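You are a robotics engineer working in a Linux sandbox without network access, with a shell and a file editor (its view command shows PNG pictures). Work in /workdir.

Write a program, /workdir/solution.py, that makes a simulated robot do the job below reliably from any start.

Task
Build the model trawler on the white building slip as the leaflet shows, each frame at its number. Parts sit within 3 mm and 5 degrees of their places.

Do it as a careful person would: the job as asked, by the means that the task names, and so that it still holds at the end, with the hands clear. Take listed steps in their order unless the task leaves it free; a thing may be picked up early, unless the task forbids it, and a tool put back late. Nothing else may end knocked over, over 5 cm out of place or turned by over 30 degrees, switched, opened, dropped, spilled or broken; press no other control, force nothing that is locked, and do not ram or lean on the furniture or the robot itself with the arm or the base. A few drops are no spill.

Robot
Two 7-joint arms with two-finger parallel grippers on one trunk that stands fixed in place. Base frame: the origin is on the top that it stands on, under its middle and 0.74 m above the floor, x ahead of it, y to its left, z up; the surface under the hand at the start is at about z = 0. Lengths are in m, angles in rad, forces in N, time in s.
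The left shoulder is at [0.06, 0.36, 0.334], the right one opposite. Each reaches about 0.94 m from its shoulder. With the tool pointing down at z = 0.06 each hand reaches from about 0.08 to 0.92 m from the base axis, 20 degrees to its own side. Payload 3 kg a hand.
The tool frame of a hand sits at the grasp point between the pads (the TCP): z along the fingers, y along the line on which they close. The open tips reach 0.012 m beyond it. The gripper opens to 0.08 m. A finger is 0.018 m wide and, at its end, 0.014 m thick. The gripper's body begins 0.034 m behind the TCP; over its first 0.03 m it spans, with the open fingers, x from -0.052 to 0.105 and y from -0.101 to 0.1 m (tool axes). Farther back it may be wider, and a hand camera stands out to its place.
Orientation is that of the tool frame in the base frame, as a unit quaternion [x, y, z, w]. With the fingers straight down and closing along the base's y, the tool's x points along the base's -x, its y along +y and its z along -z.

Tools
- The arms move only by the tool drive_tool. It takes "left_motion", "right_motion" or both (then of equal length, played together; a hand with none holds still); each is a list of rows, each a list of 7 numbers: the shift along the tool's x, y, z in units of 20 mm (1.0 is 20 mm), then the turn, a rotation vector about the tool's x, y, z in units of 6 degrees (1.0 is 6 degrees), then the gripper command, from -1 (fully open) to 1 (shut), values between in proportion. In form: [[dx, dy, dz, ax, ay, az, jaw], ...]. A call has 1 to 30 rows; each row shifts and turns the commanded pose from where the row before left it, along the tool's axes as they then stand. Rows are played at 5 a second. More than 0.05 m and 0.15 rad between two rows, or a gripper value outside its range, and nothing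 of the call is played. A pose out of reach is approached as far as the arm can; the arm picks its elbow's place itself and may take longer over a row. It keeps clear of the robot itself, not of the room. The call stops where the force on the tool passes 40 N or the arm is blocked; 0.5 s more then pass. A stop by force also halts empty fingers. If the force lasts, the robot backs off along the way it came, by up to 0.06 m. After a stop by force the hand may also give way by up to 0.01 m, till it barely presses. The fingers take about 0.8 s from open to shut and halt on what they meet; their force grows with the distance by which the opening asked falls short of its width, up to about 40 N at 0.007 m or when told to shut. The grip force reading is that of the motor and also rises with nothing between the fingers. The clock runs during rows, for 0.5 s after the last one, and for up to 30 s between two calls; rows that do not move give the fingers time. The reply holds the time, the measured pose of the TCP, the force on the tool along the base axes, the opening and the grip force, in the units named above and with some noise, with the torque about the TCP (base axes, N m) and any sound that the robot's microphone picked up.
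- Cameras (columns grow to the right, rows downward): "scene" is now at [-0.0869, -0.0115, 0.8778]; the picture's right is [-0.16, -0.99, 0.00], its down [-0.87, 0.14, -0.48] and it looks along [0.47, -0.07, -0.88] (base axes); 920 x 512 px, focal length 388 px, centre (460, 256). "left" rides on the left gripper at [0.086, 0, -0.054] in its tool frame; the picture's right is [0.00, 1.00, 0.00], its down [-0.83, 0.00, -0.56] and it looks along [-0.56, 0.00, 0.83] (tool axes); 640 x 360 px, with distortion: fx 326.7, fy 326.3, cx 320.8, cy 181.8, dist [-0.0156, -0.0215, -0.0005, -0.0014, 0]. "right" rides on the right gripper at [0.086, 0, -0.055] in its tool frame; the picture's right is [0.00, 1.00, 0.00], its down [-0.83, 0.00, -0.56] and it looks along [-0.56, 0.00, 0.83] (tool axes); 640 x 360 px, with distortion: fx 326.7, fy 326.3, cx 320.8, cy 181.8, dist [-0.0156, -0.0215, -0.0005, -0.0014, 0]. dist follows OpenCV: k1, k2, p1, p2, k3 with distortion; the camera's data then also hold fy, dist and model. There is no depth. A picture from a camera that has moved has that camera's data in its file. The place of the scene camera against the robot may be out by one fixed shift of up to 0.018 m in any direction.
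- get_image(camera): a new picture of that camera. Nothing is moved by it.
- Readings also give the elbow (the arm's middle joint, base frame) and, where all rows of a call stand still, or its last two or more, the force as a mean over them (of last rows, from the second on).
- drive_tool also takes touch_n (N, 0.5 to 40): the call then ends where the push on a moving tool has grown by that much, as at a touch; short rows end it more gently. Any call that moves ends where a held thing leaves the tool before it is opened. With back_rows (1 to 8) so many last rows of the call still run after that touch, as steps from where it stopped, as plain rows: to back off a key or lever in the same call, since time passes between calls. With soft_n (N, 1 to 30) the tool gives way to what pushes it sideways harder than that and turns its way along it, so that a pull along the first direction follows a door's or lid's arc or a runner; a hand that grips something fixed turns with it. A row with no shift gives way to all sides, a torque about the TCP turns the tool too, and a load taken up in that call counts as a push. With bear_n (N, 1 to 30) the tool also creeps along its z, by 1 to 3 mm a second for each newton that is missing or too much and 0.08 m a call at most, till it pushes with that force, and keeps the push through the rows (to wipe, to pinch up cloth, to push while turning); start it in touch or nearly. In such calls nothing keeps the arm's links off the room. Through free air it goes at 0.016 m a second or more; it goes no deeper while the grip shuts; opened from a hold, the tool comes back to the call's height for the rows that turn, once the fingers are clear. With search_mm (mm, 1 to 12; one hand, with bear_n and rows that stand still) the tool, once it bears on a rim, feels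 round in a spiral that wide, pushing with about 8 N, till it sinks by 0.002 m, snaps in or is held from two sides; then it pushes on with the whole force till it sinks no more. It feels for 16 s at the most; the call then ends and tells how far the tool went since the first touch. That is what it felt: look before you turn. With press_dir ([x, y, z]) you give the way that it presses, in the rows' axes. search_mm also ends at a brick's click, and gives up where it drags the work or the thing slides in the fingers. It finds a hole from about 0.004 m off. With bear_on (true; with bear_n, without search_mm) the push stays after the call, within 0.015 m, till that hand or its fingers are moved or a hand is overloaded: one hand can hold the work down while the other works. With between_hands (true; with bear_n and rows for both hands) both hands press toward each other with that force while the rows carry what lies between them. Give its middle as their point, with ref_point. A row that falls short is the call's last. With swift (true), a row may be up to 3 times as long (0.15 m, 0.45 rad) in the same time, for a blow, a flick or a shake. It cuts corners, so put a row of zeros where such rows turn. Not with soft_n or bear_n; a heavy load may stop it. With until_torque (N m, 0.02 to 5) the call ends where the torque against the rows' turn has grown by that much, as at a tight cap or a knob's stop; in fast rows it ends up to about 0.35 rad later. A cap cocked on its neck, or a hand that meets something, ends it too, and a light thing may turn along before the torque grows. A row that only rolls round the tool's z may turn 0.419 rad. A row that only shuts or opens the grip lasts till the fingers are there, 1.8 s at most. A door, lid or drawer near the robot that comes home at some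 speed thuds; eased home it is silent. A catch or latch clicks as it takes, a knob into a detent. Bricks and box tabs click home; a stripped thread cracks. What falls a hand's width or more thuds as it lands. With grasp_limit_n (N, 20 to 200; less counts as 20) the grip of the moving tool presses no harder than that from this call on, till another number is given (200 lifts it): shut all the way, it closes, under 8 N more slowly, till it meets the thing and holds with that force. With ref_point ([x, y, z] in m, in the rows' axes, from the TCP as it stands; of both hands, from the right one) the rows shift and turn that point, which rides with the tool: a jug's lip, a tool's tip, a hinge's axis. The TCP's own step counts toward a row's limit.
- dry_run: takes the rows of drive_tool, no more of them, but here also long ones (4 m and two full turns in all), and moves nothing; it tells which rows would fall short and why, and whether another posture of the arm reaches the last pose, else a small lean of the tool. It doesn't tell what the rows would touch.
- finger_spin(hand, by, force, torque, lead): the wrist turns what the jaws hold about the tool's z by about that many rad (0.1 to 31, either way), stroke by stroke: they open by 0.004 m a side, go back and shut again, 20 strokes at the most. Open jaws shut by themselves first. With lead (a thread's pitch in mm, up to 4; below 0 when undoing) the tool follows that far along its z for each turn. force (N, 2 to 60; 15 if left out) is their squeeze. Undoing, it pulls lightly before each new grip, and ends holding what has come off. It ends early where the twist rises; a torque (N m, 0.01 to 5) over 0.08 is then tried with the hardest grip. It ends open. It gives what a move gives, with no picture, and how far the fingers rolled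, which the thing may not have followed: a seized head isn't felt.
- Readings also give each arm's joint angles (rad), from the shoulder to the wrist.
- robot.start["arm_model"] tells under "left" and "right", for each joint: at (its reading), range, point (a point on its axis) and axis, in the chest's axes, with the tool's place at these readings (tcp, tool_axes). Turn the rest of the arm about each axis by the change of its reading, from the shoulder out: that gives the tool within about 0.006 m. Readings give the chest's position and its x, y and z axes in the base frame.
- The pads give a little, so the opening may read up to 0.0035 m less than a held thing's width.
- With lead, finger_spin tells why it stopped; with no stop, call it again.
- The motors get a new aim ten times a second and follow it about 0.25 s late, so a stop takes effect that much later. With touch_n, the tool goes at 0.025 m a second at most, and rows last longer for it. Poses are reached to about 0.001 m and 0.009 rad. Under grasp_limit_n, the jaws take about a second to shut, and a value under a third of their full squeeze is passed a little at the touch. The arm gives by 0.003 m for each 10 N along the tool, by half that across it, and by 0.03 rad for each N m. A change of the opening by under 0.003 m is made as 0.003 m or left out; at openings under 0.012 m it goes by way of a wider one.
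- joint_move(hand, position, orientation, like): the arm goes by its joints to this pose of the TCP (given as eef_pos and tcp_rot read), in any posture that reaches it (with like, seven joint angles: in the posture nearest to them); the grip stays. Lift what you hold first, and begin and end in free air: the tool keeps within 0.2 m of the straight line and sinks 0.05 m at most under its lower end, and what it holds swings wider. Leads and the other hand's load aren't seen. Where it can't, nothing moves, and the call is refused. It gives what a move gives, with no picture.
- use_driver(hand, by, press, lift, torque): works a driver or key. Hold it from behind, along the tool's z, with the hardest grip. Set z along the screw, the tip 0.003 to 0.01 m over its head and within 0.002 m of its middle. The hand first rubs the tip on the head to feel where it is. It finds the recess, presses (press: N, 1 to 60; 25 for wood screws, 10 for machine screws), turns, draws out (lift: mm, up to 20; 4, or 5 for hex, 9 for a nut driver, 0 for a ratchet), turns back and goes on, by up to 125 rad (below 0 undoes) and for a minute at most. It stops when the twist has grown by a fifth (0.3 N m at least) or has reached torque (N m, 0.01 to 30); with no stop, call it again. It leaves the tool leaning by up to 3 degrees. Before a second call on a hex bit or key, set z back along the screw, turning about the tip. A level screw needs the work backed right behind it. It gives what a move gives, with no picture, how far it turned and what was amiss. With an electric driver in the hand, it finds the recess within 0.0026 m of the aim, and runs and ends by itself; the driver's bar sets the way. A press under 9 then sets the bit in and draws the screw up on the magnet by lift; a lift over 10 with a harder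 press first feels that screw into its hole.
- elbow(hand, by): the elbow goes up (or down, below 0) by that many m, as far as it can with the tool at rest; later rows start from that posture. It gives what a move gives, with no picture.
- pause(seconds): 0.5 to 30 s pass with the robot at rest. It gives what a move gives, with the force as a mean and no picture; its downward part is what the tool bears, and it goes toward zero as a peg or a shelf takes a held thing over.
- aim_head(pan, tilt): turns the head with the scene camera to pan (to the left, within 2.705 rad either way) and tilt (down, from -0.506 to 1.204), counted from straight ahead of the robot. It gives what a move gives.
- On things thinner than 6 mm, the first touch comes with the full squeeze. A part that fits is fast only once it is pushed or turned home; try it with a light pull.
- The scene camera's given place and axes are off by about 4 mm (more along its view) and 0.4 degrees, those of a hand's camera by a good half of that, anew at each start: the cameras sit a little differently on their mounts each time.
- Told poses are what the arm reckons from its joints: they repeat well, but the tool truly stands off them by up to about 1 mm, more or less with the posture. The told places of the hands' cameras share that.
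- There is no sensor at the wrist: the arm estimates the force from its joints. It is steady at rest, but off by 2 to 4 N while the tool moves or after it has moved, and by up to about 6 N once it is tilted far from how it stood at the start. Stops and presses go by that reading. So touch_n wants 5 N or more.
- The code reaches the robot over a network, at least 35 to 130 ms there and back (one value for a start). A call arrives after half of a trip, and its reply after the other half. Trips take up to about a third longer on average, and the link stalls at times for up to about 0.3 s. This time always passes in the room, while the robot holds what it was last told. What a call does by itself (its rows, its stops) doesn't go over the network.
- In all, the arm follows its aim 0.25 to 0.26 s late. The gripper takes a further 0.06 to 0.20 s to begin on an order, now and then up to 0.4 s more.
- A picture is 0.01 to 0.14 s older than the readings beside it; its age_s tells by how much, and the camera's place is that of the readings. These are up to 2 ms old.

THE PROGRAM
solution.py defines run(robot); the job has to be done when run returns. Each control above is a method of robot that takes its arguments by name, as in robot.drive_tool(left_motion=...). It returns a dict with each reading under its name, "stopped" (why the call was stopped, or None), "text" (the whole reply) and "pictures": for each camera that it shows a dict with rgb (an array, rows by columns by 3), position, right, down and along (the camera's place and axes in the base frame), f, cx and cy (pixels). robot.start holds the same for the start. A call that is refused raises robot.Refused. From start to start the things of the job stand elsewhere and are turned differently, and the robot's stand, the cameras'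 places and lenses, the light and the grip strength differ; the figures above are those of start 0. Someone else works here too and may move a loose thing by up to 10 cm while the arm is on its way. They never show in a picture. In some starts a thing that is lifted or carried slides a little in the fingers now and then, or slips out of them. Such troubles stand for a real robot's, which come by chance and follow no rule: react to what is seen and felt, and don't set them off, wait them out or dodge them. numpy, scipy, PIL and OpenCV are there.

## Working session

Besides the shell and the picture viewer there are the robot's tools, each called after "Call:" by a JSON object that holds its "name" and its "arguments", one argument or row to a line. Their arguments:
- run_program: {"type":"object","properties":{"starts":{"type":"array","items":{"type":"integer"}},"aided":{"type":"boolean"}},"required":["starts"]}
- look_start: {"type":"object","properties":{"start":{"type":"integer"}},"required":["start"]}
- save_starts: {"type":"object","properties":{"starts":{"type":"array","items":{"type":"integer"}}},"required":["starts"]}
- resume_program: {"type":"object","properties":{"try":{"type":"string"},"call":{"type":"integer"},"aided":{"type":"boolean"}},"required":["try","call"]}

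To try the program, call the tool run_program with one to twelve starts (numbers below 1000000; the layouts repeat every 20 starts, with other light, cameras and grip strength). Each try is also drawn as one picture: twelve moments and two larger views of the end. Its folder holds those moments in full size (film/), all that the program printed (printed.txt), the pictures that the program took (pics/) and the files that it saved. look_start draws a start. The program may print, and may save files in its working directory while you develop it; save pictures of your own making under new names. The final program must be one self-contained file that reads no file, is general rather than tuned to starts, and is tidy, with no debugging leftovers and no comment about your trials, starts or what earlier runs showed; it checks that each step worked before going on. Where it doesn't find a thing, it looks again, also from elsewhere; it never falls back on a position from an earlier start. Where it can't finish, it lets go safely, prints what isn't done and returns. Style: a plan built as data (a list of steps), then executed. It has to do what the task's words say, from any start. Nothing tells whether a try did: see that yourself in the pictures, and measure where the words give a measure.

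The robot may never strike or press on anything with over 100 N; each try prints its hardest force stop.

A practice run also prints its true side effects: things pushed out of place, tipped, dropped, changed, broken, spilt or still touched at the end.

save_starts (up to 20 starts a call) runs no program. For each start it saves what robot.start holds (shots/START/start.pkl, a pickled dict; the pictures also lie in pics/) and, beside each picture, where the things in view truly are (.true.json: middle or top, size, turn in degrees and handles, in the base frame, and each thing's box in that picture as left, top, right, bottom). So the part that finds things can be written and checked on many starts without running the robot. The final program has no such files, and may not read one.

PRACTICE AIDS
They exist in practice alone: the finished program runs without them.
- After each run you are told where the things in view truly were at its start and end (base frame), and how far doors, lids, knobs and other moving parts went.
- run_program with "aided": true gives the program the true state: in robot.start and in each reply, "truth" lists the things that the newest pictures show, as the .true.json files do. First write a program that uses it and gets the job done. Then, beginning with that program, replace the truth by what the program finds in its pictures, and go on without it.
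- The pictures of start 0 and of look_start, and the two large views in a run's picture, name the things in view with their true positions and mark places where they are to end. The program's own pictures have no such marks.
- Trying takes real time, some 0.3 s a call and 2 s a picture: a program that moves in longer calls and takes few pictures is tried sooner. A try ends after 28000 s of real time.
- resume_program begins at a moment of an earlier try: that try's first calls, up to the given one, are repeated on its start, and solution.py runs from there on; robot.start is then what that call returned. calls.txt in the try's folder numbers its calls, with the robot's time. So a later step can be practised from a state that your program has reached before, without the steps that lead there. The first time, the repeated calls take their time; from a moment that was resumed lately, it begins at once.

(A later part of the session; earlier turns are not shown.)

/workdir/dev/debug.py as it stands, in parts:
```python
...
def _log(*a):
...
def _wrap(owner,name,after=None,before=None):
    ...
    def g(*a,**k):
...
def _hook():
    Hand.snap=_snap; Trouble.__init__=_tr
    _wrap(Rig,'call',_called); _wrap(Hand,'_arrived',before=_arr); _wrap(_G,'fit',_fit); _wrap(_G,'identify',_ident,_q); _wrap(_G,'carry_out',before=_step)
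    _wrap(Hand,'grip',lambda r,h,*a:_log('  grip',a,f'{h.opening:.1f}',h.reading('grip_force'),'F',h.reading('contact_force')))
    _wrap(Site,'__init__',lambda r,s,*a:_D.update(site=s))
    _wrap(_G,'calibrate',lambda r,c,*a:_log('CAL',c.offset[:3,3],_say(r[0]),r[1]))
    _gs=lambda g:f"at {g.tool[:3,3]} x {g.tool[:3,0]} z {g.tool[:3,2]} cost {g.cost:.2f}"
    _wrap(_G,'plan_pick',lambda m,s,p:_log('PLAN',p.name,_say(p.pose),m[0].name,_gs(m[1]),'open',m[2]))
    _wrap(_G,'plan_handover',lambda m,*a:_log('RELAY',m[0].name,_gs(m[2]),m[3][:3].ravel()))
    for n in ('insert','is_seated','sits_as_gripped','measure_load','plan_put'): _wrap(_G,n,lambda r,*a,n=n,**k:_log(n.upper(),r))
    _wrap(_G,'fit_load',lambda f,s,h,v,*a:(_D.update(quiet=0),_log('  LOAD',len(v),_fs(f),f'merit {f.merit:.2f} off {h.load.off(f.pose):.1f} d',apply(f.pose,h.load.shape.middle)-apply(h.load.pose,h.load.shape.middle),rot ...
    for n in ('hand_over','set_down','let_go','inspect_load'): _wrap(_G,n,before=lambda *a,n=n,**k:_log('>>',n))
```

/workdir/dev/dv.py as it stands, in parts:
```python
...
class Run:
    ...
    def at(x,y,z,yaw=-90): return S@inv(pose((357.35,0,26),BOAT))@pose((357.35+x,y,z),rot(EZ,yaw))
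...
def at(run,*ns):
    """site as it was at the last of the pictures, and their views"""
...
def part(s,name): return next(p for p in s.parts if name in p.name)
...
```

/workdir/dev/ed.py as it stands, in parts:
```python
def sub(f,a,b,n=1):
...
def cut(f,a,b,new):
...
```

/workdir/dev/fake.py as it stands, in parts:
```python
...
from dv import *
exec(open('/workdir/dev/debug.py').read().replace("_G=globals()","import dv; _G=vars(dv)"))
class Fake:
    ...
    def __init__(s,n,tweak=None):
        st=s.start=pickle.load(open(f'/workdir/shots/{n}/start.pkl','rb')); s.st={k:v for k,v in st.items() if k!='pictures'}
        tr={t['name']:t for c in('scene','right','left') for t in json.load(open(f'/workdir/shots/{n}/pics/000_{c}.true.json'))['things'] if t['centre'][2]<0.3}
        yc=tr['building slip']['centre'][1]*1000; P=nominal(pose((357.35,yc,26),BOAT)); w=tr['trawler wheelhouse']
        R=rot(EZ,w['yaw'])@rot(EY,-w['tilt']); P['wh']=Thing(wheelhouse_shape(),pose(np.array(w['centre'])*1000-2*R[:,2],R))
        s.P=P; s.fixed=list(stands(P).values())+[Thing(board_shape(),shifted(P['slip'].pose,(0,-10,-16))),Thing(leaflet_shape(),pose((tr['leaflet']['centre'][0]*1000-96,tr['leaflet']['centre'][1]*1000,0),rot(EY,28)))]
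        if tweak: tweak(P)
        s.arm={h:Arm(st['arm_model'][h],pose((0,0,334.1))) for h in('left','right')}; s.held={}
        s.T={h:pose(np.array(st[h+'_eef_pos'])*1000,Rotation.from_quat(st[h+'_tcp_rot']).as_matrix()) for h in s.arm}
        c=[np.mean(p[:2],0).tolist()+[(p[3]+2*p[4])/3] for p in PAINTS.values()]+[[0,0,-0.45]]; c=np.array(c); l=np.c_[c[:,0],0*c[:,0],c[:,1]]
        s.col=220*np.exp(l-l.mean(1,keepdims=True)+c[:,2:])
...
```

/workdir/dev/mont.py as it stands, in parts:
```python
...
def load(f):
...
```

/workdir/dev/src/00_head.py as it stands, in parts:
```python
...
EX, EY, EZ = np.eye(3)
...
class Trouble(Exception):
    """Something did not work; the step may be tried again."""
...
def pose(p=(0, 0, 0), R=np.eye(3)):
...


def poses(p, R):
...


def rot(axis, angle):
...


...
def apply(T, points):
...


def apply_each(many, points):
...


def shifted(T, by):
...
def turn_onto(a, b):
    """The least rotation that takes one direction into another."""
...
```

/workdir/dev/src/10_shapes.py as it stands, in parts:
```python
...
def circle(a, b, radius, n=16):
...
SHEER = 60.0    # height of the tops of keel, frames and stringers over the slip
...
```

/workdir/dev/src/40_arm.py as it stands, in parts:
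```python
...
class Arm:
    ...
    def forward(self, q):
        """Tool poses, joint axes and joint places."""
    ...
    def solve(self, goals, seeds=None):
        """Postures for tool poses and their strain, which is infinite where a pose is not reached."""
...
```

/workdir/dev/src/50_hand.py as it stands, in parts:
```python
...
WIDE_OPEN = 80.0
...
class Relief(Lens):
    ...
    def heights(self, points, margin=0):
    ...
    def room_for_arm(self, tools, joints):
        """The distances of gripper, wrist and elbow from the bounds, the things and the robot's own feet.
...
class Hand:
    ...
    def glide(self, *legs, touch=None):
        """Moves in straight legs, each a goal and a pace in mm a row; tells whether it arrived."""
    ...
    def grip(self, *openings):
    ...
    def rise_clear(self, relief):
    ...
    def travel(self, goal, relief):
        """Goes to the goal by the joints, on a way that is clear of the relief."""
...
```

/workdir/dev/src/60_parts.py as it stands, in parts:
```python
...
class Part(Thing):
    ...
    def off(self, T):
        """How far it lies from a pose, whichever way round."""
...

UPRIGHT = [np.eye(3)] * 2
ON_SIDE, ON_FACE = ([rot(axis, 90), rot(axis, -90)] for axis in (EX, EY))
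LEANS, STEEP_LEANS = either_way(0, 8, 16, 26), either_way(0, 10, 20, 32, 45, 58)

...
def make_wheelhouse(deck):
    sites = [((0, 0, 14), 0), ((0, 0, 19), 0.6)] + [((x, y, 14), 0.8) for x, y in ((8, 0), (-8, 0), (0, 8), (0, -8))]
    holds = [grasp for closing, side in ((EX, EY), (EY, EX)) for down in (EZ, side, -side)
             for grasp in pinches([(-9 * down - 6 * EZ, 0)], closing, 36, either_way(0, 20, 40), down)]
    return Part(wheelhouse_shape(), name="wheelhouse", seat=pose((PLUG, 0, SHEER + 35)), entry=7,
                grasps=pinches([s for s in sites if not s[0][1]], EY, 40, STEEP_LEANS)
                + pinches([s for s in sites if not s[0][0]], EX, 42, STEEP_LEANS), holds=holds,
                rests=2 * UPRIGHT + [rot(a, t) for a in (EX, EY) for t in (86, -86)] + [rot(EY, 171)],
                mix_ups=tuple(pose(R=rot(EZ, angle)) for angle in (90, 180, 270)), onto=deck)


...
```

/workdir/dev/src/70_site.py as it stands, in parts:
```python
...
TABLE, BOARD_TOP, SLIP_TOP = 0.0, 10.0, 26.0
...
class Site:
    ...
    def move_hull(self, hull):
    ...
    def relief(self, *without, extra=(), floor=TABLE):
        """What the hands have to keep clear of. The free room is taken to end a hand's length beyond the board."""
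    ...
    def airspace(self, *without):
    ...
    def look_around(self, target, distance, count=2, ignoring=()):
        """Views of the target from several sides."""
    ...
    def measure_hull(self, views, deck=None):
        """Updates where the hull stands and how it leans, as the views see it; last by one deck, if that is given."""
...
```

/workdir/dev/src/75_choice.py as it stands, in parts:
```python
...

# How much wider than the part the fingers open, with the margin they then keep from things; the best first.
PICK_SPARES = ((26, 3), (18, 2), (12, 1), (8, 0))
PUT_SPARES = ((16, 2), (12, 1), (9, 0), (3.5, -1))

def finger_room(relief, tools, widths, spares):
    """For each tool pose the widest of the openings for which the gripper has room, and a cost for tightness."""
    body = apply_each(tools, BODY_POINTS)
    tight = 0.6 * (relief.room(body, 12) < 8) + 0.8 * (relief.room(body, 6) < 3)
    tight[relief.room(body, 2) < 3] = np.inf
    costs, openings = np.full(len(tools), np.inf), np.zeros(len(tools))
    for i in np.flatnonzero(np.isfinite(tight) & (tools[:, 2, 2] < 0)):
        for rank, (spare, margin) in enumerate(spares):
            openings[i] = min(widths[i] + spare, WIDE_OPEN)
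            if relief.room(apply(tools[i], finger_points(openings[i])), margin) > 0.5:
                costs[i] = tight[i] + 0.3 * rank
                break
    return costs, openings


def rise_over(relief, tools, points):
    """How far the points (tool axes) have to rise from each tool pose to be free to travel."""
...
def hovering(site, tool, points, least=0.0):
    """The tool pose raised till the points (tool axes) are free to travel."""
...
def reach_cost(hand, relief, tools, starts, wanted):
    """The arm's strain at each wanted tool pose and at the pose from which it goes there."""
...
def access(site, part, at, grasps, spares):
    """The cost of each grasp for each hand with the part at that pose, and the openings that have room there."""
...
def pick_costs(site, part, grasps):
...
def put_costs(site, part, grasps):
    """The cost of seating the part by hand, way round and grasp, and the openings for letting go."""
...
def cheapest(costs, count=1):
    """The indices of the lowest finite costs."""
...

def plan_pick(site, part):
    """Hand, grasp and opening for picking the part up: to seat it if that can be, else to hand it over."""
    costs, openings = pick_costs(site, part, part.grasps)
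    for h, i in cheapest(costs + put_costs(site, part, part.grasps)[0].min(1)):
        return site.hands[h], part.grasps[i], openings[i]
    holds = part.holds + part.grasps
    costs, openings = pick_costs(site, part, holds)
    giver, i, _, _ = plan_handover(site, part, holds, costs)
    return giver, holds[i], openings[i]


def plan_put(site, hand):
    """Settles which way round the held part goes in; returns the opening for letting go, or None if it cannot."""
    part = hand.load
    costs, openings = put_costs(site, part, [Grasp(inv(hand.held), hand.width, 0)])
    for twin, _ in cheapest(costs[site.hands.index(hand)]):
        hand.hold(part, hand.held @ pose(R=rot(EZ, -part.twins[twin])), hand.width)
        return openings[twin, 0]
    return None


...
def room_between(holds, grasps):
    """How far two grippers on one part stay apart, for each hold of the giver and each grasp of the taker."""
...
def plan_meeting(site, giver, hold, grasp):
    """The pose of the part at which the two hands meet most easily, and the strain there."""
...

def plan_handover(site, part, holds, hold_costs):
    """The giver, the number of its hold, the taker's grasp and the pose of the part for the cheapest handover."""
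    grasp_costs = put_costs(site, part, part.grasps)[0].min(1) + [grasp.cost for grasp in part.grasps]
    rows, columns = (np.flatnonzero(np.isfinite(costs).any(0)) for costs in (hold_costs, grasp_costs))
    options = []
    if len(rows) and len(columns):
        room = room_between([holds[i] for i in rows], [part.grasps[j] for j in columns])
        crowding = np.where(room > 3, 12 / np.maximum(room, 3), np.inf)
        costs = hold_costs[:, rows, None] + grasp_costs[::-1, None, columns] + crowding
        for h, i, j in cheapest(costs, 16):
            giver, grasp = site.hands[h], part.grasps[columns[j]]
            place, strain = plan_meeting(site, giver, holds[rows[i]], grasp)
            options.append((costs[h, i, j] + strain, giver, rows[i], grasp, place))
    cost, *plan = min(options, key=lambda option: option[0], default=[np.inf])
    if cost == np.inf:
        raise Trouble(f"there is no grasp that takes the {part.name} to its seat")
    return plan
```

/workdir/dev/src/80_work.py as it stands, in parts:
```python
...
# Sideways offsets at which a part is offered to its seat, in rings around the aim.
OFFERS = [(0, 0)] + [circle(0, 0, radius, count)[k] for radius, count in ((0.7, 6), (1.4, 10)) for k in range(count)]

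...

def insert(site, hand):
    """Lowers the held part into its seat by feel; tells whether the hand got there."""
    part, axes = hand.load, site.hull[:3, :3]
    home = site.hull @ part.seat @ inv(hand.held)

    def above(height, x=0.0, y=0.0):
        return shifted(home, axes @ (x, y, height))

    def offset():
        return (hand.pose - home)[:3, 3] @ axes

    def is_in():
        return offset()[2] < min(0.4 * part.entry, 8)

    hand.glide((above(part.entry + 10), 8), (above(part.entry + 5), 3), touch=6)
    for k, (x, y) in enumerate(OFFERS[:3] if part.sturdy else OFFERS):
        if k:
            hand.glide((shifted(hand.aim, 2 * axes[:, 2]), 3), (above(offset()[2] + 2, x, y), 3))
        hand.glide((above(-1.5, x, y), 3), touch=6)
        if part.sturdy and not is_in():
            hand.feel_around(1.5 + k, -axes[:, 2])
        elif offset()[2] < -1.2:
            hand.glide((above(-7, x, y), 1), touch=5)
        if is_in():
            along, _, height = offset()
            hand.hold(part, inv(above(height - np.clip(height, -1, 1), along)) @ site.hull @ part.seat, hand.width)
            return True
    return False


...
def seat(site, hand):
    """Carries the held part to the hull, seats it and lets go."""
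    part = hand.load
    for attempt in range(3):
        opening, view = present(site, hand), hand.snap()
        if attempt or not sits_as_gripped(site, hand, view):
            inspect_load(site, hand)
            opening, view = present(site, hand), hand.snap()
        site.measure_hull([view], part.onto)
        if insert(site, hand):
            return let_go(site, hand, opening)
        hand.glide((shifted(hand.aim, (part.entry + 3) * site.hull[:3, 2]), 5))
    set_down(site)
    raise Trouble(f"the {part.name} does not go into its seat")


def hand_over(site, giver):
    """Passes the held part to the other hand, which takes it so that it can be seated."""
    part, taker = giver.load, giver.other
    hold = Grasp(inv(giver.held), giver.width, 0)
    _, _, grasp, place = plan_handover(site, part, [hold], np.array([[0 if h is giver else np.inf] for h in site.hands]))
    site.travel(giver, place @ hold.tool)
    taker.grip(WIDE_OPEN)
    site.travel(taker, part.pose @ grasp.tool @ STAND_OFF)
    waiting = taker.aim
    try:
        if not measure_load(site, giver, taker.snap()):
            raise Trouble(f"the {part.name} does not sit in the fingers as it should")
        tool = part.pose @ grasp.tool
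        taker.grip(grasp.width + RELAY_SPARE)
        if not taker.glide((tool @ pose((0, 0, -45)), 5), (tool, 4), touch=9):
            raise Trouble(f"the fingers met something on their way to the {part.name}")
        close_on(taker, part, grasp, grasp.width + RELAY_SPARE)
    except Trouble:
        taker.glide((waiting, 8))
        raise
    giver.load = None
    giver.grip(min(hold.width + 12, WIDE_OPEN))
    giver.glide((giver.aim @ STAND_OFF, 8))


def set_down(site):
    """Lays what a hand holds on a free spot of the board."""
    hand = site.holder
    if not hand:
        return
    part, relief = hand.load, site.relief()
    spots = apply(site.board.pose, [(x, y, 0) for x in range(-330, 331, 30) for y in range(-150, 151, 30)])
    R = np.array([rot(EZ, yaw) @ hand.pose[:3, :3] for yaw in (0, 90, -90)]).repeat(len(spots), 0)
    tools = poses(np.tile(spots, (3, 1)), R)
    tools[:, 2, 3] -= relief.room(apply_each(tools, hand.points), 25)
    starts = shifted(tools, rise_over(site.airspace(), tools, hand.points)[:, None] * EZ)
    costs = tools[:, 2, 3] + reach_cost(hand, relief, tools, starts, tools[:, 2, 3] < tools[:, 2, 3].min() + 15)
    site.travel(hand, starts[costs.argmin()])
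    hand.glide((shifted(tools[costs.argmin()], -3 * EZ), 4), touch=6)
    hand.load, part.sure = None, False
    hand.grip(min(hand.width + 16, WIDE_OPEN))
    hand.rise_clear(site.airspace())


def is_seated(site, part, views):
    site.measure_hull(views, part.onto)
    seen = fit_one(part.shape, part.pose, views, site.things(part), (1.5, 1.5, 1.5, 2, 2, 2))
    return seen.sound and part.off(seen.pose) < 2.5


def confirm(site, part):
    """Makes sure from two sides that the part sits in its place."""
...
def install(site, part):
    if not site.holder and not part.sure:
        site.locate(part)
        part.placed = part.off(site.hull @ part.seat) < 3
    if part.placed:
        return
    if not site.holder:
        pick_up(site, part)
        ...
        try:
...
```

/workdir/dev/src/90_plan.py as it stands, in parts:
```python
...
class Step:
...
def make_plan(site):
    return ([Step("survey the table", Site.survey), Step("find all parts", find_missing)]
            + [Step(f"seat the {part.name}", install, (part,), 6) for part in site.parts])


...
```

View /workdir/dev/a.png

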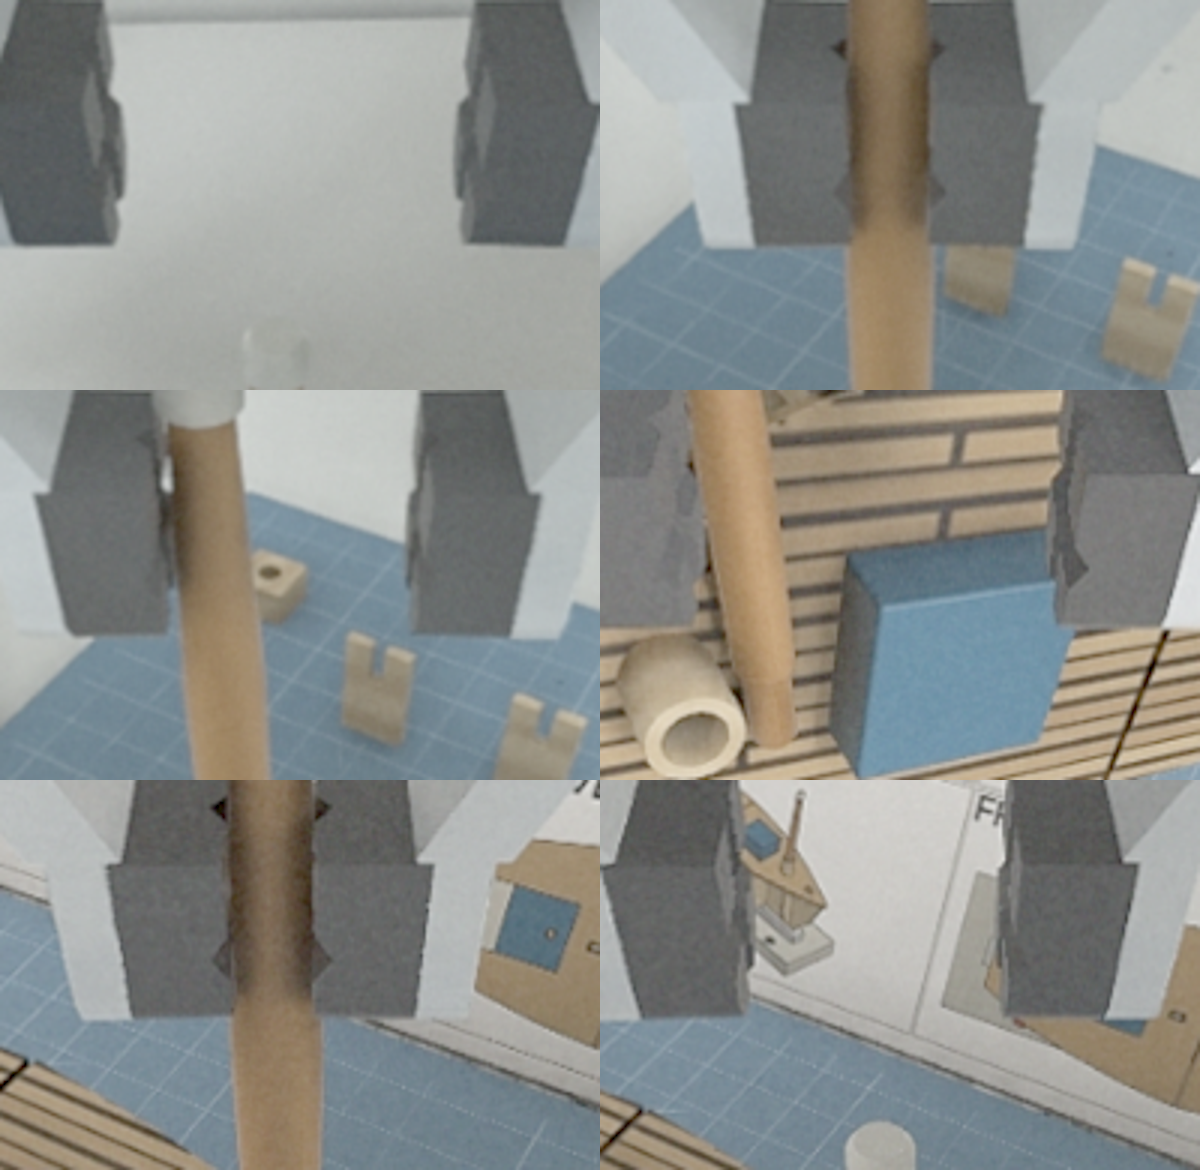

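```bash
cd /workdir/dev; export OMP_NUM_THREADS=1 OPENBLAS_NUM_THREADS=1
cat > z1.py <<'EOF'
from dv import *
import dv
s,vs=at('014_start0',67); p=part(s,'wheel'); m=part(s,'mast')
def rep(tag):
    c,o=pick_costs(s,p,p.grasps); c2,_=put_costs(s,p,p.grasps); t=c+c2.min(1)
    print(tag,'pick',np.isfinite(c).sum(1),'put',np.isfinite(c2).sum((1,2)),'both',np.isfinite(t).sum(1),t.min().round(1),'holds',np.isfinite(pick_costs(s,p,p.holds)[0]).sum(1))
rep('asis')
rel=s.relief(); T=p.pose@np.array([g.tool for g in p.grasps]); c,o=finger_room(rel,T,[g.width for g in p.grasps],PICK_SPARES)
for i in np.flatnonzero(np.isfinite(c))[:12]:
    h=s.hands[1]; q,st=h.arm.solve(T[i]); r,_,j=h.arm.forward(q); print(c[i],T[i,:3,2],T[i,:3,0],st,rel.room_for_arm(r,j).ravel().round())
print(rel.bounds)
mp=m.pose; m.pose=None; rep('nomast'); m.pose=mp
# all layouts
for n in range(20):
    tr={t['name']:t for c in('scene','right','left') for t in json.load(open(f'/workdir/shots/{n}/pics/000_{c}.true.json'))['things'] if t['centre'][2]<0.3}
    w=tr.get('trawler wheelhouse'); yc=tr['building slip']['centre'][1]*1000
    print(n,yc,'leaf',tr['leaflet']['centre'][1]*1000-yc if 'leaflet' in tr else None,w and (np.array(w['centre'])*1000-(0,yc,0),w['yaw'],w.get('tilt')))
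EOF
python3 z1.py
```

```text
asis pick [ 0 15] put [65 67] both [0 0] inf holds [0 0]
1.4 [-0.73  0.58 -0.35] [-0.14  0.38  0.91] [0.46] [-12. 133.  -1.   7. 475. 379.]
1.4 [-0.68  0.48 -0.55] [-0.3   0.5   0.81] [0.31] [-10. 147.  16. -12. 447. 380.]
0.6 [-0.27 -0.01 -0.96] [-0.66 -0.72  0.2 ] [0.] [ 53. 201.  82.  17. 405. 354.]
1.4 [-0.38 -0.14 -0.91] [-0.61 -0.71  0.36] [0.] [ 34. 212.  71.  -0. 404. 366.]
1.4 [-0.15  0.11 -0.98] [-0.7  -0.71  0.03] [0.01] [ 70. 192.  94.  19. 411. 344.]
1.4 [-0.03  0.23 -0.97] [-0.72 -0.68 -0.14] [0.06] [ 81. 184. 106.  18. 418. 334.]
0.6 [ 0.12  0.37 -0.92] [0.71 0.62 0.34] [1.62] [ 86.  19. 121.  13. 458. 312.]
0.6 [-0.27 -0.01 -0.96] [-0.66 -0.72  0.2 ] [0.] [ 52. 201.  80.  22. 401. 356.]
1.4 [-0.38 -0.14 -0.91] [-0.61 -0.71  0.36] [0.] [ 32. 212.  69.   4. 399. 367.]
1.4 [-0.15  0.11 -0.98] [-0.7  -0.71  0.03] [0.01] [ 68. 192.  92.  24. 407. 346.]
1.4 [-0.03  0.23 -0.97] [-0.72 -0.68 -0.14] [0.06] [ 80. 184. 105.  22. 413. 334.]
0.6 [ 0.12  0.37 -0.92] [0.71 0.62 0.34] [1.65] [ 85.  19. 120.  17. 453. 311.]
[[-400.   -610.35]
 [ 727.23  589.79]]
nomast pick [ 0 21] put [65 67] both [0 0] inf holds [0 0]
0 0.0 leaf -2.0 (array([ 554., -275.,   25.]), 135.0, 15)
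1 0.0 leaf -10.0 (array([ 502., -277.,   29.]), -130.0, 0)
2 100.0 leaf -10.0 (array([ 519., -408.,   25.]), 71.0, 19)
3 100.0 leaf 5.0 (array([ 401., -427.,   20.]), 95.0, 86)
4 100.0 leaf -10.0 (array([ 380., -403.,   26.]), 115.0, 18)
5 100.0 leaf -80.0 (array([ 371., -387.,   29.]), 54.0, 0)
6 100.0 leaf -10.0 (array([ 467., -408.,   25.]), 140.0, 14)
7 100.0 leaf -10.0 (array([ 474., -375.,   29.]), 158.0, 0)
8 0.0 leaf -10.0 (array([ 461., -262.,   29.]), -112.0, 0)
9 100.0 leaf -27.0 (array([ 366., -375.,   29.]), -169.0, 0)
10 100.0 leaf -10.0 (array([ 480., -372.,   29.]), 151.0, 0)
11 100.0 leaf -3.0 (array([ 510., -405.,   25.]), -107.0, 19)
12 0.0 leaf -10.0 (array([ 535., -348.,   29.]), -2.0, 0)
13 -100.0 leaf 31.0 (array([ 477., -406.,   25.]), 148.0, 16)
14 50.0 leaf -2.0 (array([ 556., -288.,   25.]), 54.0, 15)
15 -50.0 leaf -10.0 (array([ 339., -371.,   29.]), -76.0, 0)Traceback (most recent call last):
  File "/workdir/dev/z1.py", line 16, in <module>
    w=tr.get('trawler wheelhouse'); yc=tr['building slip']['centre'][1]*1000
                                       ~~^^^^^^^^^^^^^^^^^
KeyError: 'building slip'
```

```bash
cd /workdir/dev; export OMP_NUM_THREADS=1 OPENBLAS_NUM_THREADS=1
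cat > z1.py <<'EOF'
from dv import *
import dv
s,vs=at('014_start0',67); p=part(s,'wheel'); m=part(s,'mast'); h=s.hands[1]; rel=s.relief(p)
c,o=pick_costs(s,p,p.grasps); print(h.arm.low,h.arm.high)
for i in np.flatnonzero(np.isfinite(c[1])):
    g=p.grasps[i]; T=s.hull@p.seat@g.tool; q,st=h.arm.solve(T); q0,_=h.arm.solve(p.pose@g.tool); r,_,j=h.arm.forward(q)
    print(c[1,i].round(1),g.tool[:3,3],g.tool[:3,0],finger_room(rel,T[None],[g.width],PUT_SPARES)[0],st,q0[0,6].round(2),q[0],rel.room_for_arm(r,j).min().round())
EOF
python3 z1.py
```

```text
[-2.81 -1.68 -2.81  0.75 -2.81 -0.53 -3.6 ] [2.81 1.68 2.81 2.99 2.81 3.07 2.03]
0.6 [ 0.  0. 14.] [-0.  1.  0.] [inf] [0.] -0.68 [ 0.94  0.21 -0.    2.38 -0.    0.55 -2.2 ] 36.0
1.8 [ 0.  0. 14.] [ 0.    0.98 -0.17] [inf] [0.01] -0.84 [ 0.9   0.25  0.02  2.3   0.21  0.72 -2.39] 35.0
2.3 [ 0.  0. 14.] [ 0.    0.94 -0.34] [inf] [0.02] -1.11 [ 0.85  0.3   0.02  2.2   0.33  0.9  -2.51] 30.0
6.2 [ 0.  0. 14.] [ 0.   -0.85  0.53] [inf] [0.04] -3.6 [0.79 0.38 0.03 2.08 0.43 1.12 0.54] 21.0
1.2 [ 0.  0. 19.] [-0.  1.  0.] [inf] [0.] -0.68 [ 0.94  0.2  -0.    2.38 -0.    0.56 -2.2 ] 41.0
2.4 [ 0.  0. 19.] [ 0.    0.98 -0.17] [inf] [0.01] -0.84 [ 0.9   0.24  0.01  2.3   0.2   0.73 -2.39] 40.0
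2.9 [ 0.  0. 19.] [ 0.    0.94 -0.34] [inf] [0.02] -1.11 [ 0.85  0.29  0.02  2.2   0.33  0.91 -2.51] 35.0
6.9 [ 0.  0. 19.] [ 0.   -0.85  0.53] [inf] [0.04] -3.6 [0.79 0.37 0.03 2.08 0.43 1.13 0.55] 26.0
1.4 [ 0.  8. 14.] [-0.  1.  0.] [inf] [0.] -0.69 [ 0.93  0.22 -0.    2.36 -0.    0.56 -2.21] 36.0
1.8 [ 0.  8. 14.] [-0.    0.98  0.17] [inf] [0.02] -0.59 [ 0.97  0.2  -0.03  2.42 -0.33  0.43 -1.91] 35.0
2.6 [ 0.  8. 14.] [ 0.    0.98 -0.17] [inf] [0.01] -0.85 [ 0.89  0.26  0.02  2.28  0.2   0.72 -2.4 ] 35.0
3.1 [ 0.  8. 14.] [ 0.    0.94 -0.34] [inf] [0.02] -1.13 [ 0.84  0.31  0.02  2.18  0.33  0.91 -2.52] 30.0
1.4 [ 0. -8. 14.] [-0.  1.  0.] [inf] [0.] -0.67 [ 0.96  0.2  -0.    2.4  -0.    0.54 -2.18] 36.0
2.6 [ 0. -8. 14.] [ 0.    0.98 -0.17] [inf] [0.01] -0.83 [ 0.91  0.24  0.02  2.31  0.21  0.71 -2.38] 35.0
3.1 [ 0. -8. 14.] [ 0.    0.94 -0.34] [inf] [0.02] -1.1 [ 0.86  0.29  0.02  2.22  0.34  0.89 -2.51] 30.0
```

```bash
cd /workdir/dev; export OMP_NUM_THREADS=1 OPENBLAS_NUM_THREADS=1; sed -n '/STEP seat the wheel/,/STEP seat the mast/p' ../runs/014_start15/log.txt | sed 's/  */ /g' | cut -c1-150 | grep -v " d r" | head -28; for p in wheelhouse mast "aft deck" "fore deck" "port stringer"; do echo $p; grep -h "seat  TRUE $p" ../runs/014*/log.txt | sed 's/.*seat  TRUE [a-z ]* d//; s/TRUE keel.*//; s/  */ /g' | tr '\n' ';'; echo; done
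```

```text
#254 t476 === STEP seat the wheelhouse
#254 t476 PLAN wheelhouse [ 338.7 -421.4 27.1] yaw -76.6 tilt 0.0 right at [ 0. 0. 14.] x [-0.94 0. 0.34] z [-0.34 0. -0.94] cost 0.80 open 66.0
#255 t481 j r [ 338.7 -421.4 89.8] err [0.1 0.2 0.5] [-0. -0.2 -0.1] F [ 2. -0.8 -1.9] w50.1 
#256 t482 grip (np.float64(66.0),) 66.1 0.1 F [ 1.7 -0.9 -1.9]
#257 t482 SNAP 59 right pick_up TRUE wheelhouse d[0.3 0.4 0.1] yaw -76.0 tilt 0 TRUE keel d[0.6 0.3 0.6] yaw -90.0 tilt 0
#257 t482 FIT wheelhouse s0.69 m0.83 n161 d [ 0.95 0.15 -0.08 0.17 0.05 -0. ] [ 339.7 -421.3 28.8] yaw -0.0 tilt 0.2
#258 t485 dT r [ 339.7 -421.3 41. ] err [ 0.2 0.1 -0.5] [-0.2 -0.2 0. ] F [ 2.3 -0.6 1.1] w66.1 
#259 t487 grip (0,) 39.4 35.8 F [ 2.3 -0.6 1.2]
#260 t489 PLAN_PUT 56.0
#260 t489 PLAN_PUT 56.0
#261 t492 j r [356.3 1.1 161.6] err [-0.7 0. 0.3] [ 0. -0.2 0.5] F [ 1.6 -0.5 -1. ] w39.4 
#262 t492 SNAP 60 right seat TRUE wheelhouse d[1.3 1. 0.9] yaw -90.0 tilt 0 TRUE keel d[0.6 0.3 0.6] yaw -90.0 tilt 0
#262 t492 LOAD 1 s0.75 m0.70 n160 merit 0.63 off 2.1 d [1.45 0.43 0.52] [-0.08 1.87 0.12]
#262 t492 LOAD 1 s0.77 m0.69 n158 merit 0.64 off 2.2 d [1.45 0.47 0.51] [-0.09 2.03 0.14]
#262 t492 SITS_AS_GRIPPED True
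#262 t492 FIT slip s0.97 m1.00 n38 d [ 0. 0.05 -0.31 -0. -0.09 -0.01] [356.9 -49.7 25.8] yaw -90.1 tilt 0.2
#262 t492 FIT hull s0.56 m0.85 n403 d [ 0.06 -0.01 0.02 -0.42 0.03 -0.01] [356.9 -49.8 25.8] yaw -90.1 tilt 0.4
#262 t492 FIT aft deck s0.66 m0.89 n376 d [ 0.59 -0.03 0.08 0. 0.05 0.01] [356.8 -50.4 25.9] yaw -90.1 tilt 0.3
#263 t494 dT r [356.2 0.7 146.4] err [ 0.2 -0. 0.2] [-0.2 -0.2 0.1] F [1. 0.1 1. ] w39.4 
#264 t496 dT r [356.1 0.7 132.9] err [ 0.8 -0.1 8.4] [-0.2 -0.2 0.1] F [ 0. -1.7 0.2] w39.4 ght hand): the force on the tool changed by as muc
#266 t498 dT r [356.1 -0. 132.9] err [-0.1 -0.2 8.1] [ 0.3 -0.1 0. ] F [ 0.7 -1.3 -0.7] w39.4 ght hand): the force on the tool changed by as muc
#268 t500 dT r [356.7 0.3 132.9] err [-0.9 0.4 8.4] [0.1 0.4 0. ] F [ 0.8 -0.8 -1.1] w39.4 ght hand): the force on the tool changed by as muc
#270 t502 dT r [356.7 1. 132.9] err [ 0.5 -0.6 7.9] [-0.2 -0.3 -0. ] F [ 0.5 -0.1 -0.9] w39.4 ght hand): the force on the tool changed by as muc
#272 t505 dT r [356.1 1.4 132.9] err [0.1 0. 8.5] [ 0. 0.2 -0. ] F [ 1.7 -0.6 -0.1] w39.4 ght hand): the force on the tool changed by as muc
#274 t507 dT r [355.5 1. 132.9] err [0.2 0.1 8.3] [ 0. 0.2 -0. ] F [ 1. -0.5 0. ] w39.4 ght hand): the force on the tool changed by as muc
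#276 t509 dT r [355.5 0.3 132.9] err [0.1 0.4 8.3] [ 0.3 -0.2 -0.1] F [ 0.2 -0.7 -0.4] w39.4 ght hand): the force on the tool changed by as muc
#278 t511 dT r [356.1 -0.7 132.9] err [-0.9 0. 7.8] [-0.2 -0.1 0. ] F [ 0.7 -0.8 -0.5] w39.4 ght hand): the force on the tool changed by as muc
#280 t514 dT r [356.9 -0.4 132.9] err [0.2 0.1 1.6] [-0.2 -0.1 0. ] F [ 0.9 -0.5 1. ] w39.4 ght hand): the force on the tool changed by as muc
wheelhouse
[-0.3 -0.1 -0.3] yaw -90.0 tilt 1 ;[-0.6 -1.2 -1.7] yaw -90.0 tilt 2 ;[1.3 1. 0.9] yaw -90.0 tilt 0 ;[-0.7 0. 0.4] yaw -90.0 tilt 0 ;[-0.7 -0.8 -2.9] yaw -90.0 tilt 4 ;[-0.1 -1.7 -0.3] yaw -89.0 tilt 0 ;[-0.1 -0.7 0.9] yaw -90.0 tilt 1 ;[-0.4 0.4 -0. ] yaw -90.0 tilt 0 ;
mast
[ 0.9 0.3 -1.4] yaw 97.0 tilt 0 ;[-0.2 -0.2 -0.5] yaw -44.0 tilt 1 ;[ 0.7 0.6 -0.8] yaw -3.0 tilt 3 ;[-0.3 -0.2 -0.2] yaw -147.0 tilt 1 ;[ 0.5 -0.1 0.4] yaw -80.0 tilt 4 ;[-0.8 0.3 -1.6] yaw -60.0 tilt 0 ;[-0. 0.1 -1.1] yaw -25.0 tilt 1 ;[ 0.9 0.4 -0.6] yaw -121.0 tilt 0 ;
aft deck
[-1.1 0. -0.1] yaw -90.0 tilt 0 ;[0.3 1. 0.4] yaw -90.0 tilt 0 ;[-0. 1. -0.3] yaw -90.0 tilt 0 ;[ 0.3 0.5 -0.7] yaw -90.0 tilt 0 ;[ 0.6 0.2 -0.3] yaw -90.0 tilt 3 ;[-0.3 1. -0.1] yaw -90.0 tilt 0 ;[-0.6 0.3 -0.1] yaw -90.0 tilt 3 ;[ 0.1 0.5 -0.5] yaw -90.0 tilt 1 ;
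fore deck
[ 0. 0. -0.7] yaw -90.0 tilt 0 ;[-0.7 0.6 -0.4] yaw -90.0 tilt 0 ;[ 0.6 0.9 -1. ] yaw -90.0 tilt 0 ;[ 0.4 0.3 -0.2] yaw -90.0 tilt 0 ;[ 0.5 0.4 -0.1] yaw -90.0 tilt 0 ;[ 0.3 0.1 -0.7] yaw -90.0 tilt 0 ;[ 0.3 -0.2 0. ] yaw -90.0 tilt 0 ;[-0.4 0.6 0.3] yaw -90.0 tilt 0 ;
port stringer
[-0.3 -0.6 0.6] yaw -90.0 tilt 0 ;[-0.1 -0.4 -0.1] yaw -90.0 tilt 0 ;[ 0. -0.8 -0.4] yaw -90.0 tilt 0 ;[ 0.1 0.4 -0.7] yaw -90.0 tilt 0 ;[0.1 0.1 0.4] yaw -90.0 tilt 1 ;[-0.1 -0.5 -0.3] yaw -90.0 tilt 0 ;[-0.4 0.4 0.1] yaw -90.0 tilt 0 ;[ 0.2 -0.3 -0.7] yaw -90.0 tilt 0 ;
```

```bash
cd /workdir/dev; export OMP_NUM_THREADS=1 OPENBLAS_NUM_THREADS=1
python3 - <<'EOF'
from ed import *
cut('src/75_choice.py','# How much wider than','def finger_room','''# How much wider than the part the fingers open, the margin that they then keep from things, and the cost of that.
PICK_SPARES = ((26, 3, 0), (18, 2, 0.3), (12, 1, 0.6), (8, 0, 0.9), (4, -1, 3))
PUT_SPARES = ((40, 6, 0), (24, 3, 0), (16, 2, 0), (12, 1, 0.3), (9, 0, 0.6), (3.5, -1, 1.5))


''')
sub('src/75_choice.py','for rank, (spare, margin) in enumerate(spares):','for spare, margin, cost in spares:')
sub('src/75_choice.py','tight[i] + 0.3 * rank','tight[i] + cost')
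cut('src/75_choice.py','def plan_pick(','def plan_put(','''def plan_pick(site, part):
    """Hand, grasp and opening for picking the part up: to seat it, else to hand it over, else to lay it elsewhere."""
    holds = part.grasps + part.holds
    costs, openings = pick_costs(site, part, holds)
    direct = cheapest(costs[:, :len(part.grasps)] + put_costs(site, part, part.grasps)[0].min(1))
    for h, i, *_ in direct or plan_handovers(site, part, holds, costs) or cheapest(costs):
        return site.hands[h], holds[i], openings[i]
    raise Trouble(f"no hand can get at the {part.name}")


''')
cut('src/75_choice.py','def plan_handover(',None,'''def plan_handovers(site, part, holds, hold_costs):
    """Handovers, the best first: the numbers of the giver and of its hold, the taker's grasp and the part's pose."""
    grasp_costs = put_costs(site, part, part.grasps)[0].min(1) + [grasp.cost for grasp in part.grasps]
    rows, columns = (np.flatnonzero(np.isfinite(costs).any(0)) for costs in (hold_costs, grasp_costs))
    if not len(rows) or not len(columns):
        return []
    room = room_between([holds[i] for i in rows], [part.grasps[j] for j in columns])
    crowding = np.where(room > 3, 12 / np.maximum(room, 3), np.inf)
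    costs, options = hold_costs[:, rows, None] + grasp_costs[::-1, None, columns] + crowding, []
    for h, i, j in cheapest(costs, 16):
        grasp = part.grasps[columns[j]]
        place, strain = plan_meeting(site, site.hands[h], holds[rows[i]], grasp)
        options.append((costs[h, i, j] + strain, (h, rows[i], grasp, place)))
    return [plan for cost, plan in sorted(options, key=lambda option: option[0]) if cost < np.inf]


def plan_rest(site, hand):
    """The tool pose at which the held part rests on a free spot of the board."""
    part, relief = hand.load, site.relief()
    up = min((rest[2] for rest in part.rests), key=lambda v: round(hand.held[2, :3] @ v, 1) - 0.5 * v[2])
    level = turn_onto(part.pose[:3, :3] @ up, EZ) @ hand.pose[:3, :3]
    spots = apply(site.board.pose, list(itertools.product(range(-330, 331, 30), range(-150, 151, 30), [0])))
    tools = np.concatenate([poses(spots, rot(EZ, yaw) @ level) for yaw in range(0, 360, 45)])
    load = apply(hand.held, part.shape.outline)
    tools[:, 2, 3] -= (load @ level[2]).min()
    load = apply_each(tools, load[::3])
    costs = sum(1.0 * (relief.room(load, margin) < -2) for margin in (12, 20, 30, 45, 65))
    costs += finger_room(relief, tools, np.full(len(tools), hand.width), PUT_SPARES[2:3], slack=3)[0]
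    costs[(relief.room(load, 5) < -2) | (relief.heights(load).min(1) < BOARD_TOP / 2)] = np.inf
    starts = shifted(tools, rise_over(site.airspace(), tools, hand.points)[:, None] * EZ)
    for i in cheapest(costs + reach_cost(hand, relief, tools, starts, np.isfinite(costs))):
        return tools[i]
    raise Trouble(f"there is no free spot for the {part.name}")


''')
sub('src/75_choice.py','def finger_room(relief, tools, widths, spares):','def finger_room(relief, tools, widths, spares, slack=0):')
sub('src/75_choice.py','margin) > 0.5:','margin) > 0.5 - slack:')
sub('src/80_work.py','''    _, _, grasp, place = plan_handover(site, part, [hold], np.array([[0 if h is giver else np.inf] for h in site.hands]))
''','''    plans = plan_handovers(site, part, [hold], np.array([[0 if hand is giver else np.inf] for hand in site.hands]))
    if not plans:
        raise Trouble(f"the {part.name} has to be laid down and taken anew")
    _, _, grasp, place = plans[0]
''')
cut('src/80_work.py','''    part, relief = hand.load, site.relief()
    spots''','def is_seated','''    part, tool = hand.load, plan_rest(site, hand)
    site.travel(hand, hovering(site, tool, hand.points))
    hand.glide((shifted(tool, 20 * EZ), 5), (shifted(tool, -4 * EZ), 2), touch=6)
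    hand.load, part.sure = None, False
    hand.grip(min(hand.width + 16, WIDE_OPEN))
    hand.rise_clear(site.airspace())


''')
sub('src/80_work.py','return seen.sound and part.off(seen.pose) < 2.5','return seen.sound and part.is_at(seen.pose)')
sub('src/80_work.py','''        part.placed = part.off(site.hull @ part.seat) < 3
    if part.placed:
        return
''','''        part.placed = part.is_at(site.hull @ part.seat)
    if part.placed:
        return
''')
sub('src/60_parts.py','''

UPRIGHT = ''','''
    def is_at(self, T):
        shift = math.dist(apply(self.pose, self.shape.middle), apply(T, self.shape.middle))
        return shift < 2.5 and self.off(T) < 2.5 + self.shape.radius / 40


UPRIGHT = ''')
sub('src/60_parts.py','''    sites = [((0, 0, 14), 0), ((0, 0, 19), 0.6)] + [((x, y, 14), 0.8) for x, y in ((8, 0), (-8, 0), (0, 8), (0, -8))]
''','''    sites = [((0, 0, 14), 0), ((0, 0, 18), 0.6), ((0, 0, 21.2), 2)]
    sites += [((x, y, 14), 0.8) for x, y in ((8, 0), (-8, 0), (0, 8), (0, -8))]
''')
sub('src/80_work.py','''OFFERS = [(0, 0)] + [circle(0, 0, radius, count)[k] for radius, count in ((0.7, 6), (1.4, 10)) for k in range(count)]''',
'''OFFERS = [(0, 0)] + circle(0, 0, 0.7, 6) + circle(0, 0, 1.4, 10) + circle(0, 0, 2.1, 16)''')
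sub('src/80_work.py','def insert(site, hand):','def insert(site, hand, patience):')
sub('src/80_work.py','OFFERS[:3] if part.sturdy else OFFERS','OFFERS[:3 if part.sturdy else patience]')
sub('src/80_work.py','if insert(site, hand):','if insert(site, hand, patience):')
sub('src/80_work.py','''    for attempt in range(3):
        opening, view''','''    for attempt, patience in enumerate((17, 17, 33)):
        opening, view''')
open('/workdir/dev/src/80_work.py','a').write('''def right_hull(site, handle):
    """Stands the hull upright by pinching a part on top of it where that belongs."""
    grasps = [grasp for grasp in handle.grasps if abs(grasp.tool[1, 1]) > 0.99]
    costs, openings = access(site, handle, handle.pose, grasps, PUT_SPARES[:2])
    for h, i in cheapest(costs + [grasp.cost for grasp in grasps]):
        hand = site.hands[h]
        site.travel(hand, hovering(site, handle.pose @ grasps[i].tool, hand.points, 40))
        hand.grip(openings[i])
        if hand.glide((handle.pose @ grasps[i].tool, 4), touch=7):
            hand.grip(grasps[i].width + 8, 0)
            site.move_hull(site.upright)
            hand.glide((handle.pose @ grasps[i].tool, 1))
            hand.grip(grasps[i].width + 4, openings[i])
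        hand.glide((hovering(site, hand.aim, hand.points, 40), 8))


def inspect_boat(site):
    """Checks that the hull stands upright and that the parts in sight are in place, and mends what is not."""
    views = site.look_around(apply(site.hull, (0, 0, SHEER)), 240, 3, ignoring=site.built)
    site.measure_hull(views)
    if abs(site.lean) > 0.9:
        right_hull(site, next(part for part in site.parts if part.onto))
        raise Trouble("the hull was leaning")
    for part in site.parts:
        if part.onto and not (part.placed and is_seated(site, part, views)):
            if part.placed:
                confirm(site, part)
            else:
                install(site, part)
                raise Trouble(f"the {part.name} had to be seated again")


''')
sub('src/90_plan.py','''            + [Step(f"seat the {part.name}", install, (part,), 6) for part in site.parts])''','''            + [Step(f"seat the {part.name}", install, (part,), 7) for part in site.parts]
            + [Step("inspect the boat", inspect_boat, tries=6)])''')
sub('debug.py',"_wrap(_G,'plan_handover',lambda m,*a:_log('RELAY',m[0].name,_gs(m[2]),m[3][:3].ravel()))","_wrap(_G,'plan_handovers',lambda m,*a:_log('RELAY',m and (m[0][0],_gs(m[0][2]),m[0][3][:3].ravel())))")
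sub('debug.py',"'let_go','inspect_load')","'let_go','inspect_load','right_hull')")
sub('fake.py',"yc=tr['building slip']['centre'][1]*1000;","yc=round(tr['plywood keel']['centre'][1]*100+1.75)*10;")
sub('fake.py',"w=tr['trawler wheelhouse']","w=tr.get('trawler wheelhouse',dict(centre=(0.4,yc/1000-0.35,0.029),yaw=20,tilt=0))")
sub('fake.py',"R=rot(EZ,w['yaw'])@rot(EY,-w['tilt']);","R=rot(EZ,w['yaw'])@rot(EY,-w['tilt']) if w['tilt']>45 else rot(EY if w['centre'][0]>0.545 else EX,w['tilt'])@rot(EZ,w['yaw']);")
EOF
./build.sh; for k in 0 1; do (for n in $( [ $k = 0 ] && echo 0 14 12 || echo 8 10 6); do echo $n $(timeout 300 python3 fake.py $n 2>&1 | tail -5); done > /tmp/o$k &) ; done; sleep 330; cat /tmp/o0 /tmp/o1; grep -h "PLAN wheel" /tmp/fake{0,14,12,8,10,6}/log.txt | sed 's/  */ /g'
```

```text
2138 ../solution.py
0 The trawler is built. 73.20153999328613 360.6392302292535
14 The trawler is built. 83.43896079063416 362.01510801430527
12 The trawler is built. 84.06454849243164 350.71303610227125
8 The trawler is built. 75.05384516716003 345.464497229713
10 The trawler is built. 83.530446767807 371.0603984953245
6 The trawler is built. 82.36864113807678 367.1917324439007
#227 t306 PLAN wheelhouse [ 553.2 -275.1 23.5] yaw 133.9 tilt 14.9 right at [ 0. 0. 21.2] x [-0. 1. 0.] z [ 0. 0. -1.] cost 2.00 open 68.0
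#230 t307 PLAN wheelhouse [ 555.3 -238.1 23.3] yaw 54.8 tilt 14.7 right at [ 0. 0. 14.] x [-0.94 0. -0.34] z [ 0.34 0. -0.94] cost 0.80 open 66.0
#226 t299 PLAN wheelhouse [ 535. -348. 27.] yaw -1.9 tilt 0.1 right at [ 0. 0. 14.] x [ 0.94 0. -0.34] z [-0.34 0. -0.94] cost 0.80 open 66.0
#227 t299 PLAN wheelhouse [ 461.1 -262. 27. ] yaw -112.2 tilt 0.0 right at [ 0. 0. 14.] x [ 0.98 -0. 0.17] z [ 0.17 0. -0.98] cost 0.40 open 66.0
#233 t318 PLAN wheelhouse [ 479.9 -272. 27.1] yaw 150.7 tilt 0.0 right at [-8. 0. 14.] x [ 0.94 -0. 0.34] z [ 0.34 0. -0.94] cost 1.60 open 66.0
#233 t315 PLAN wheelhouse [ 466.9 -307.4 23.4] yaw 140.7 tilt 14.0 right at [ 0. 0. 14.] x [ 0.98 -0. 0.17] z [ 0.17 0. -0.98] cost 0.40 open 66.0
```

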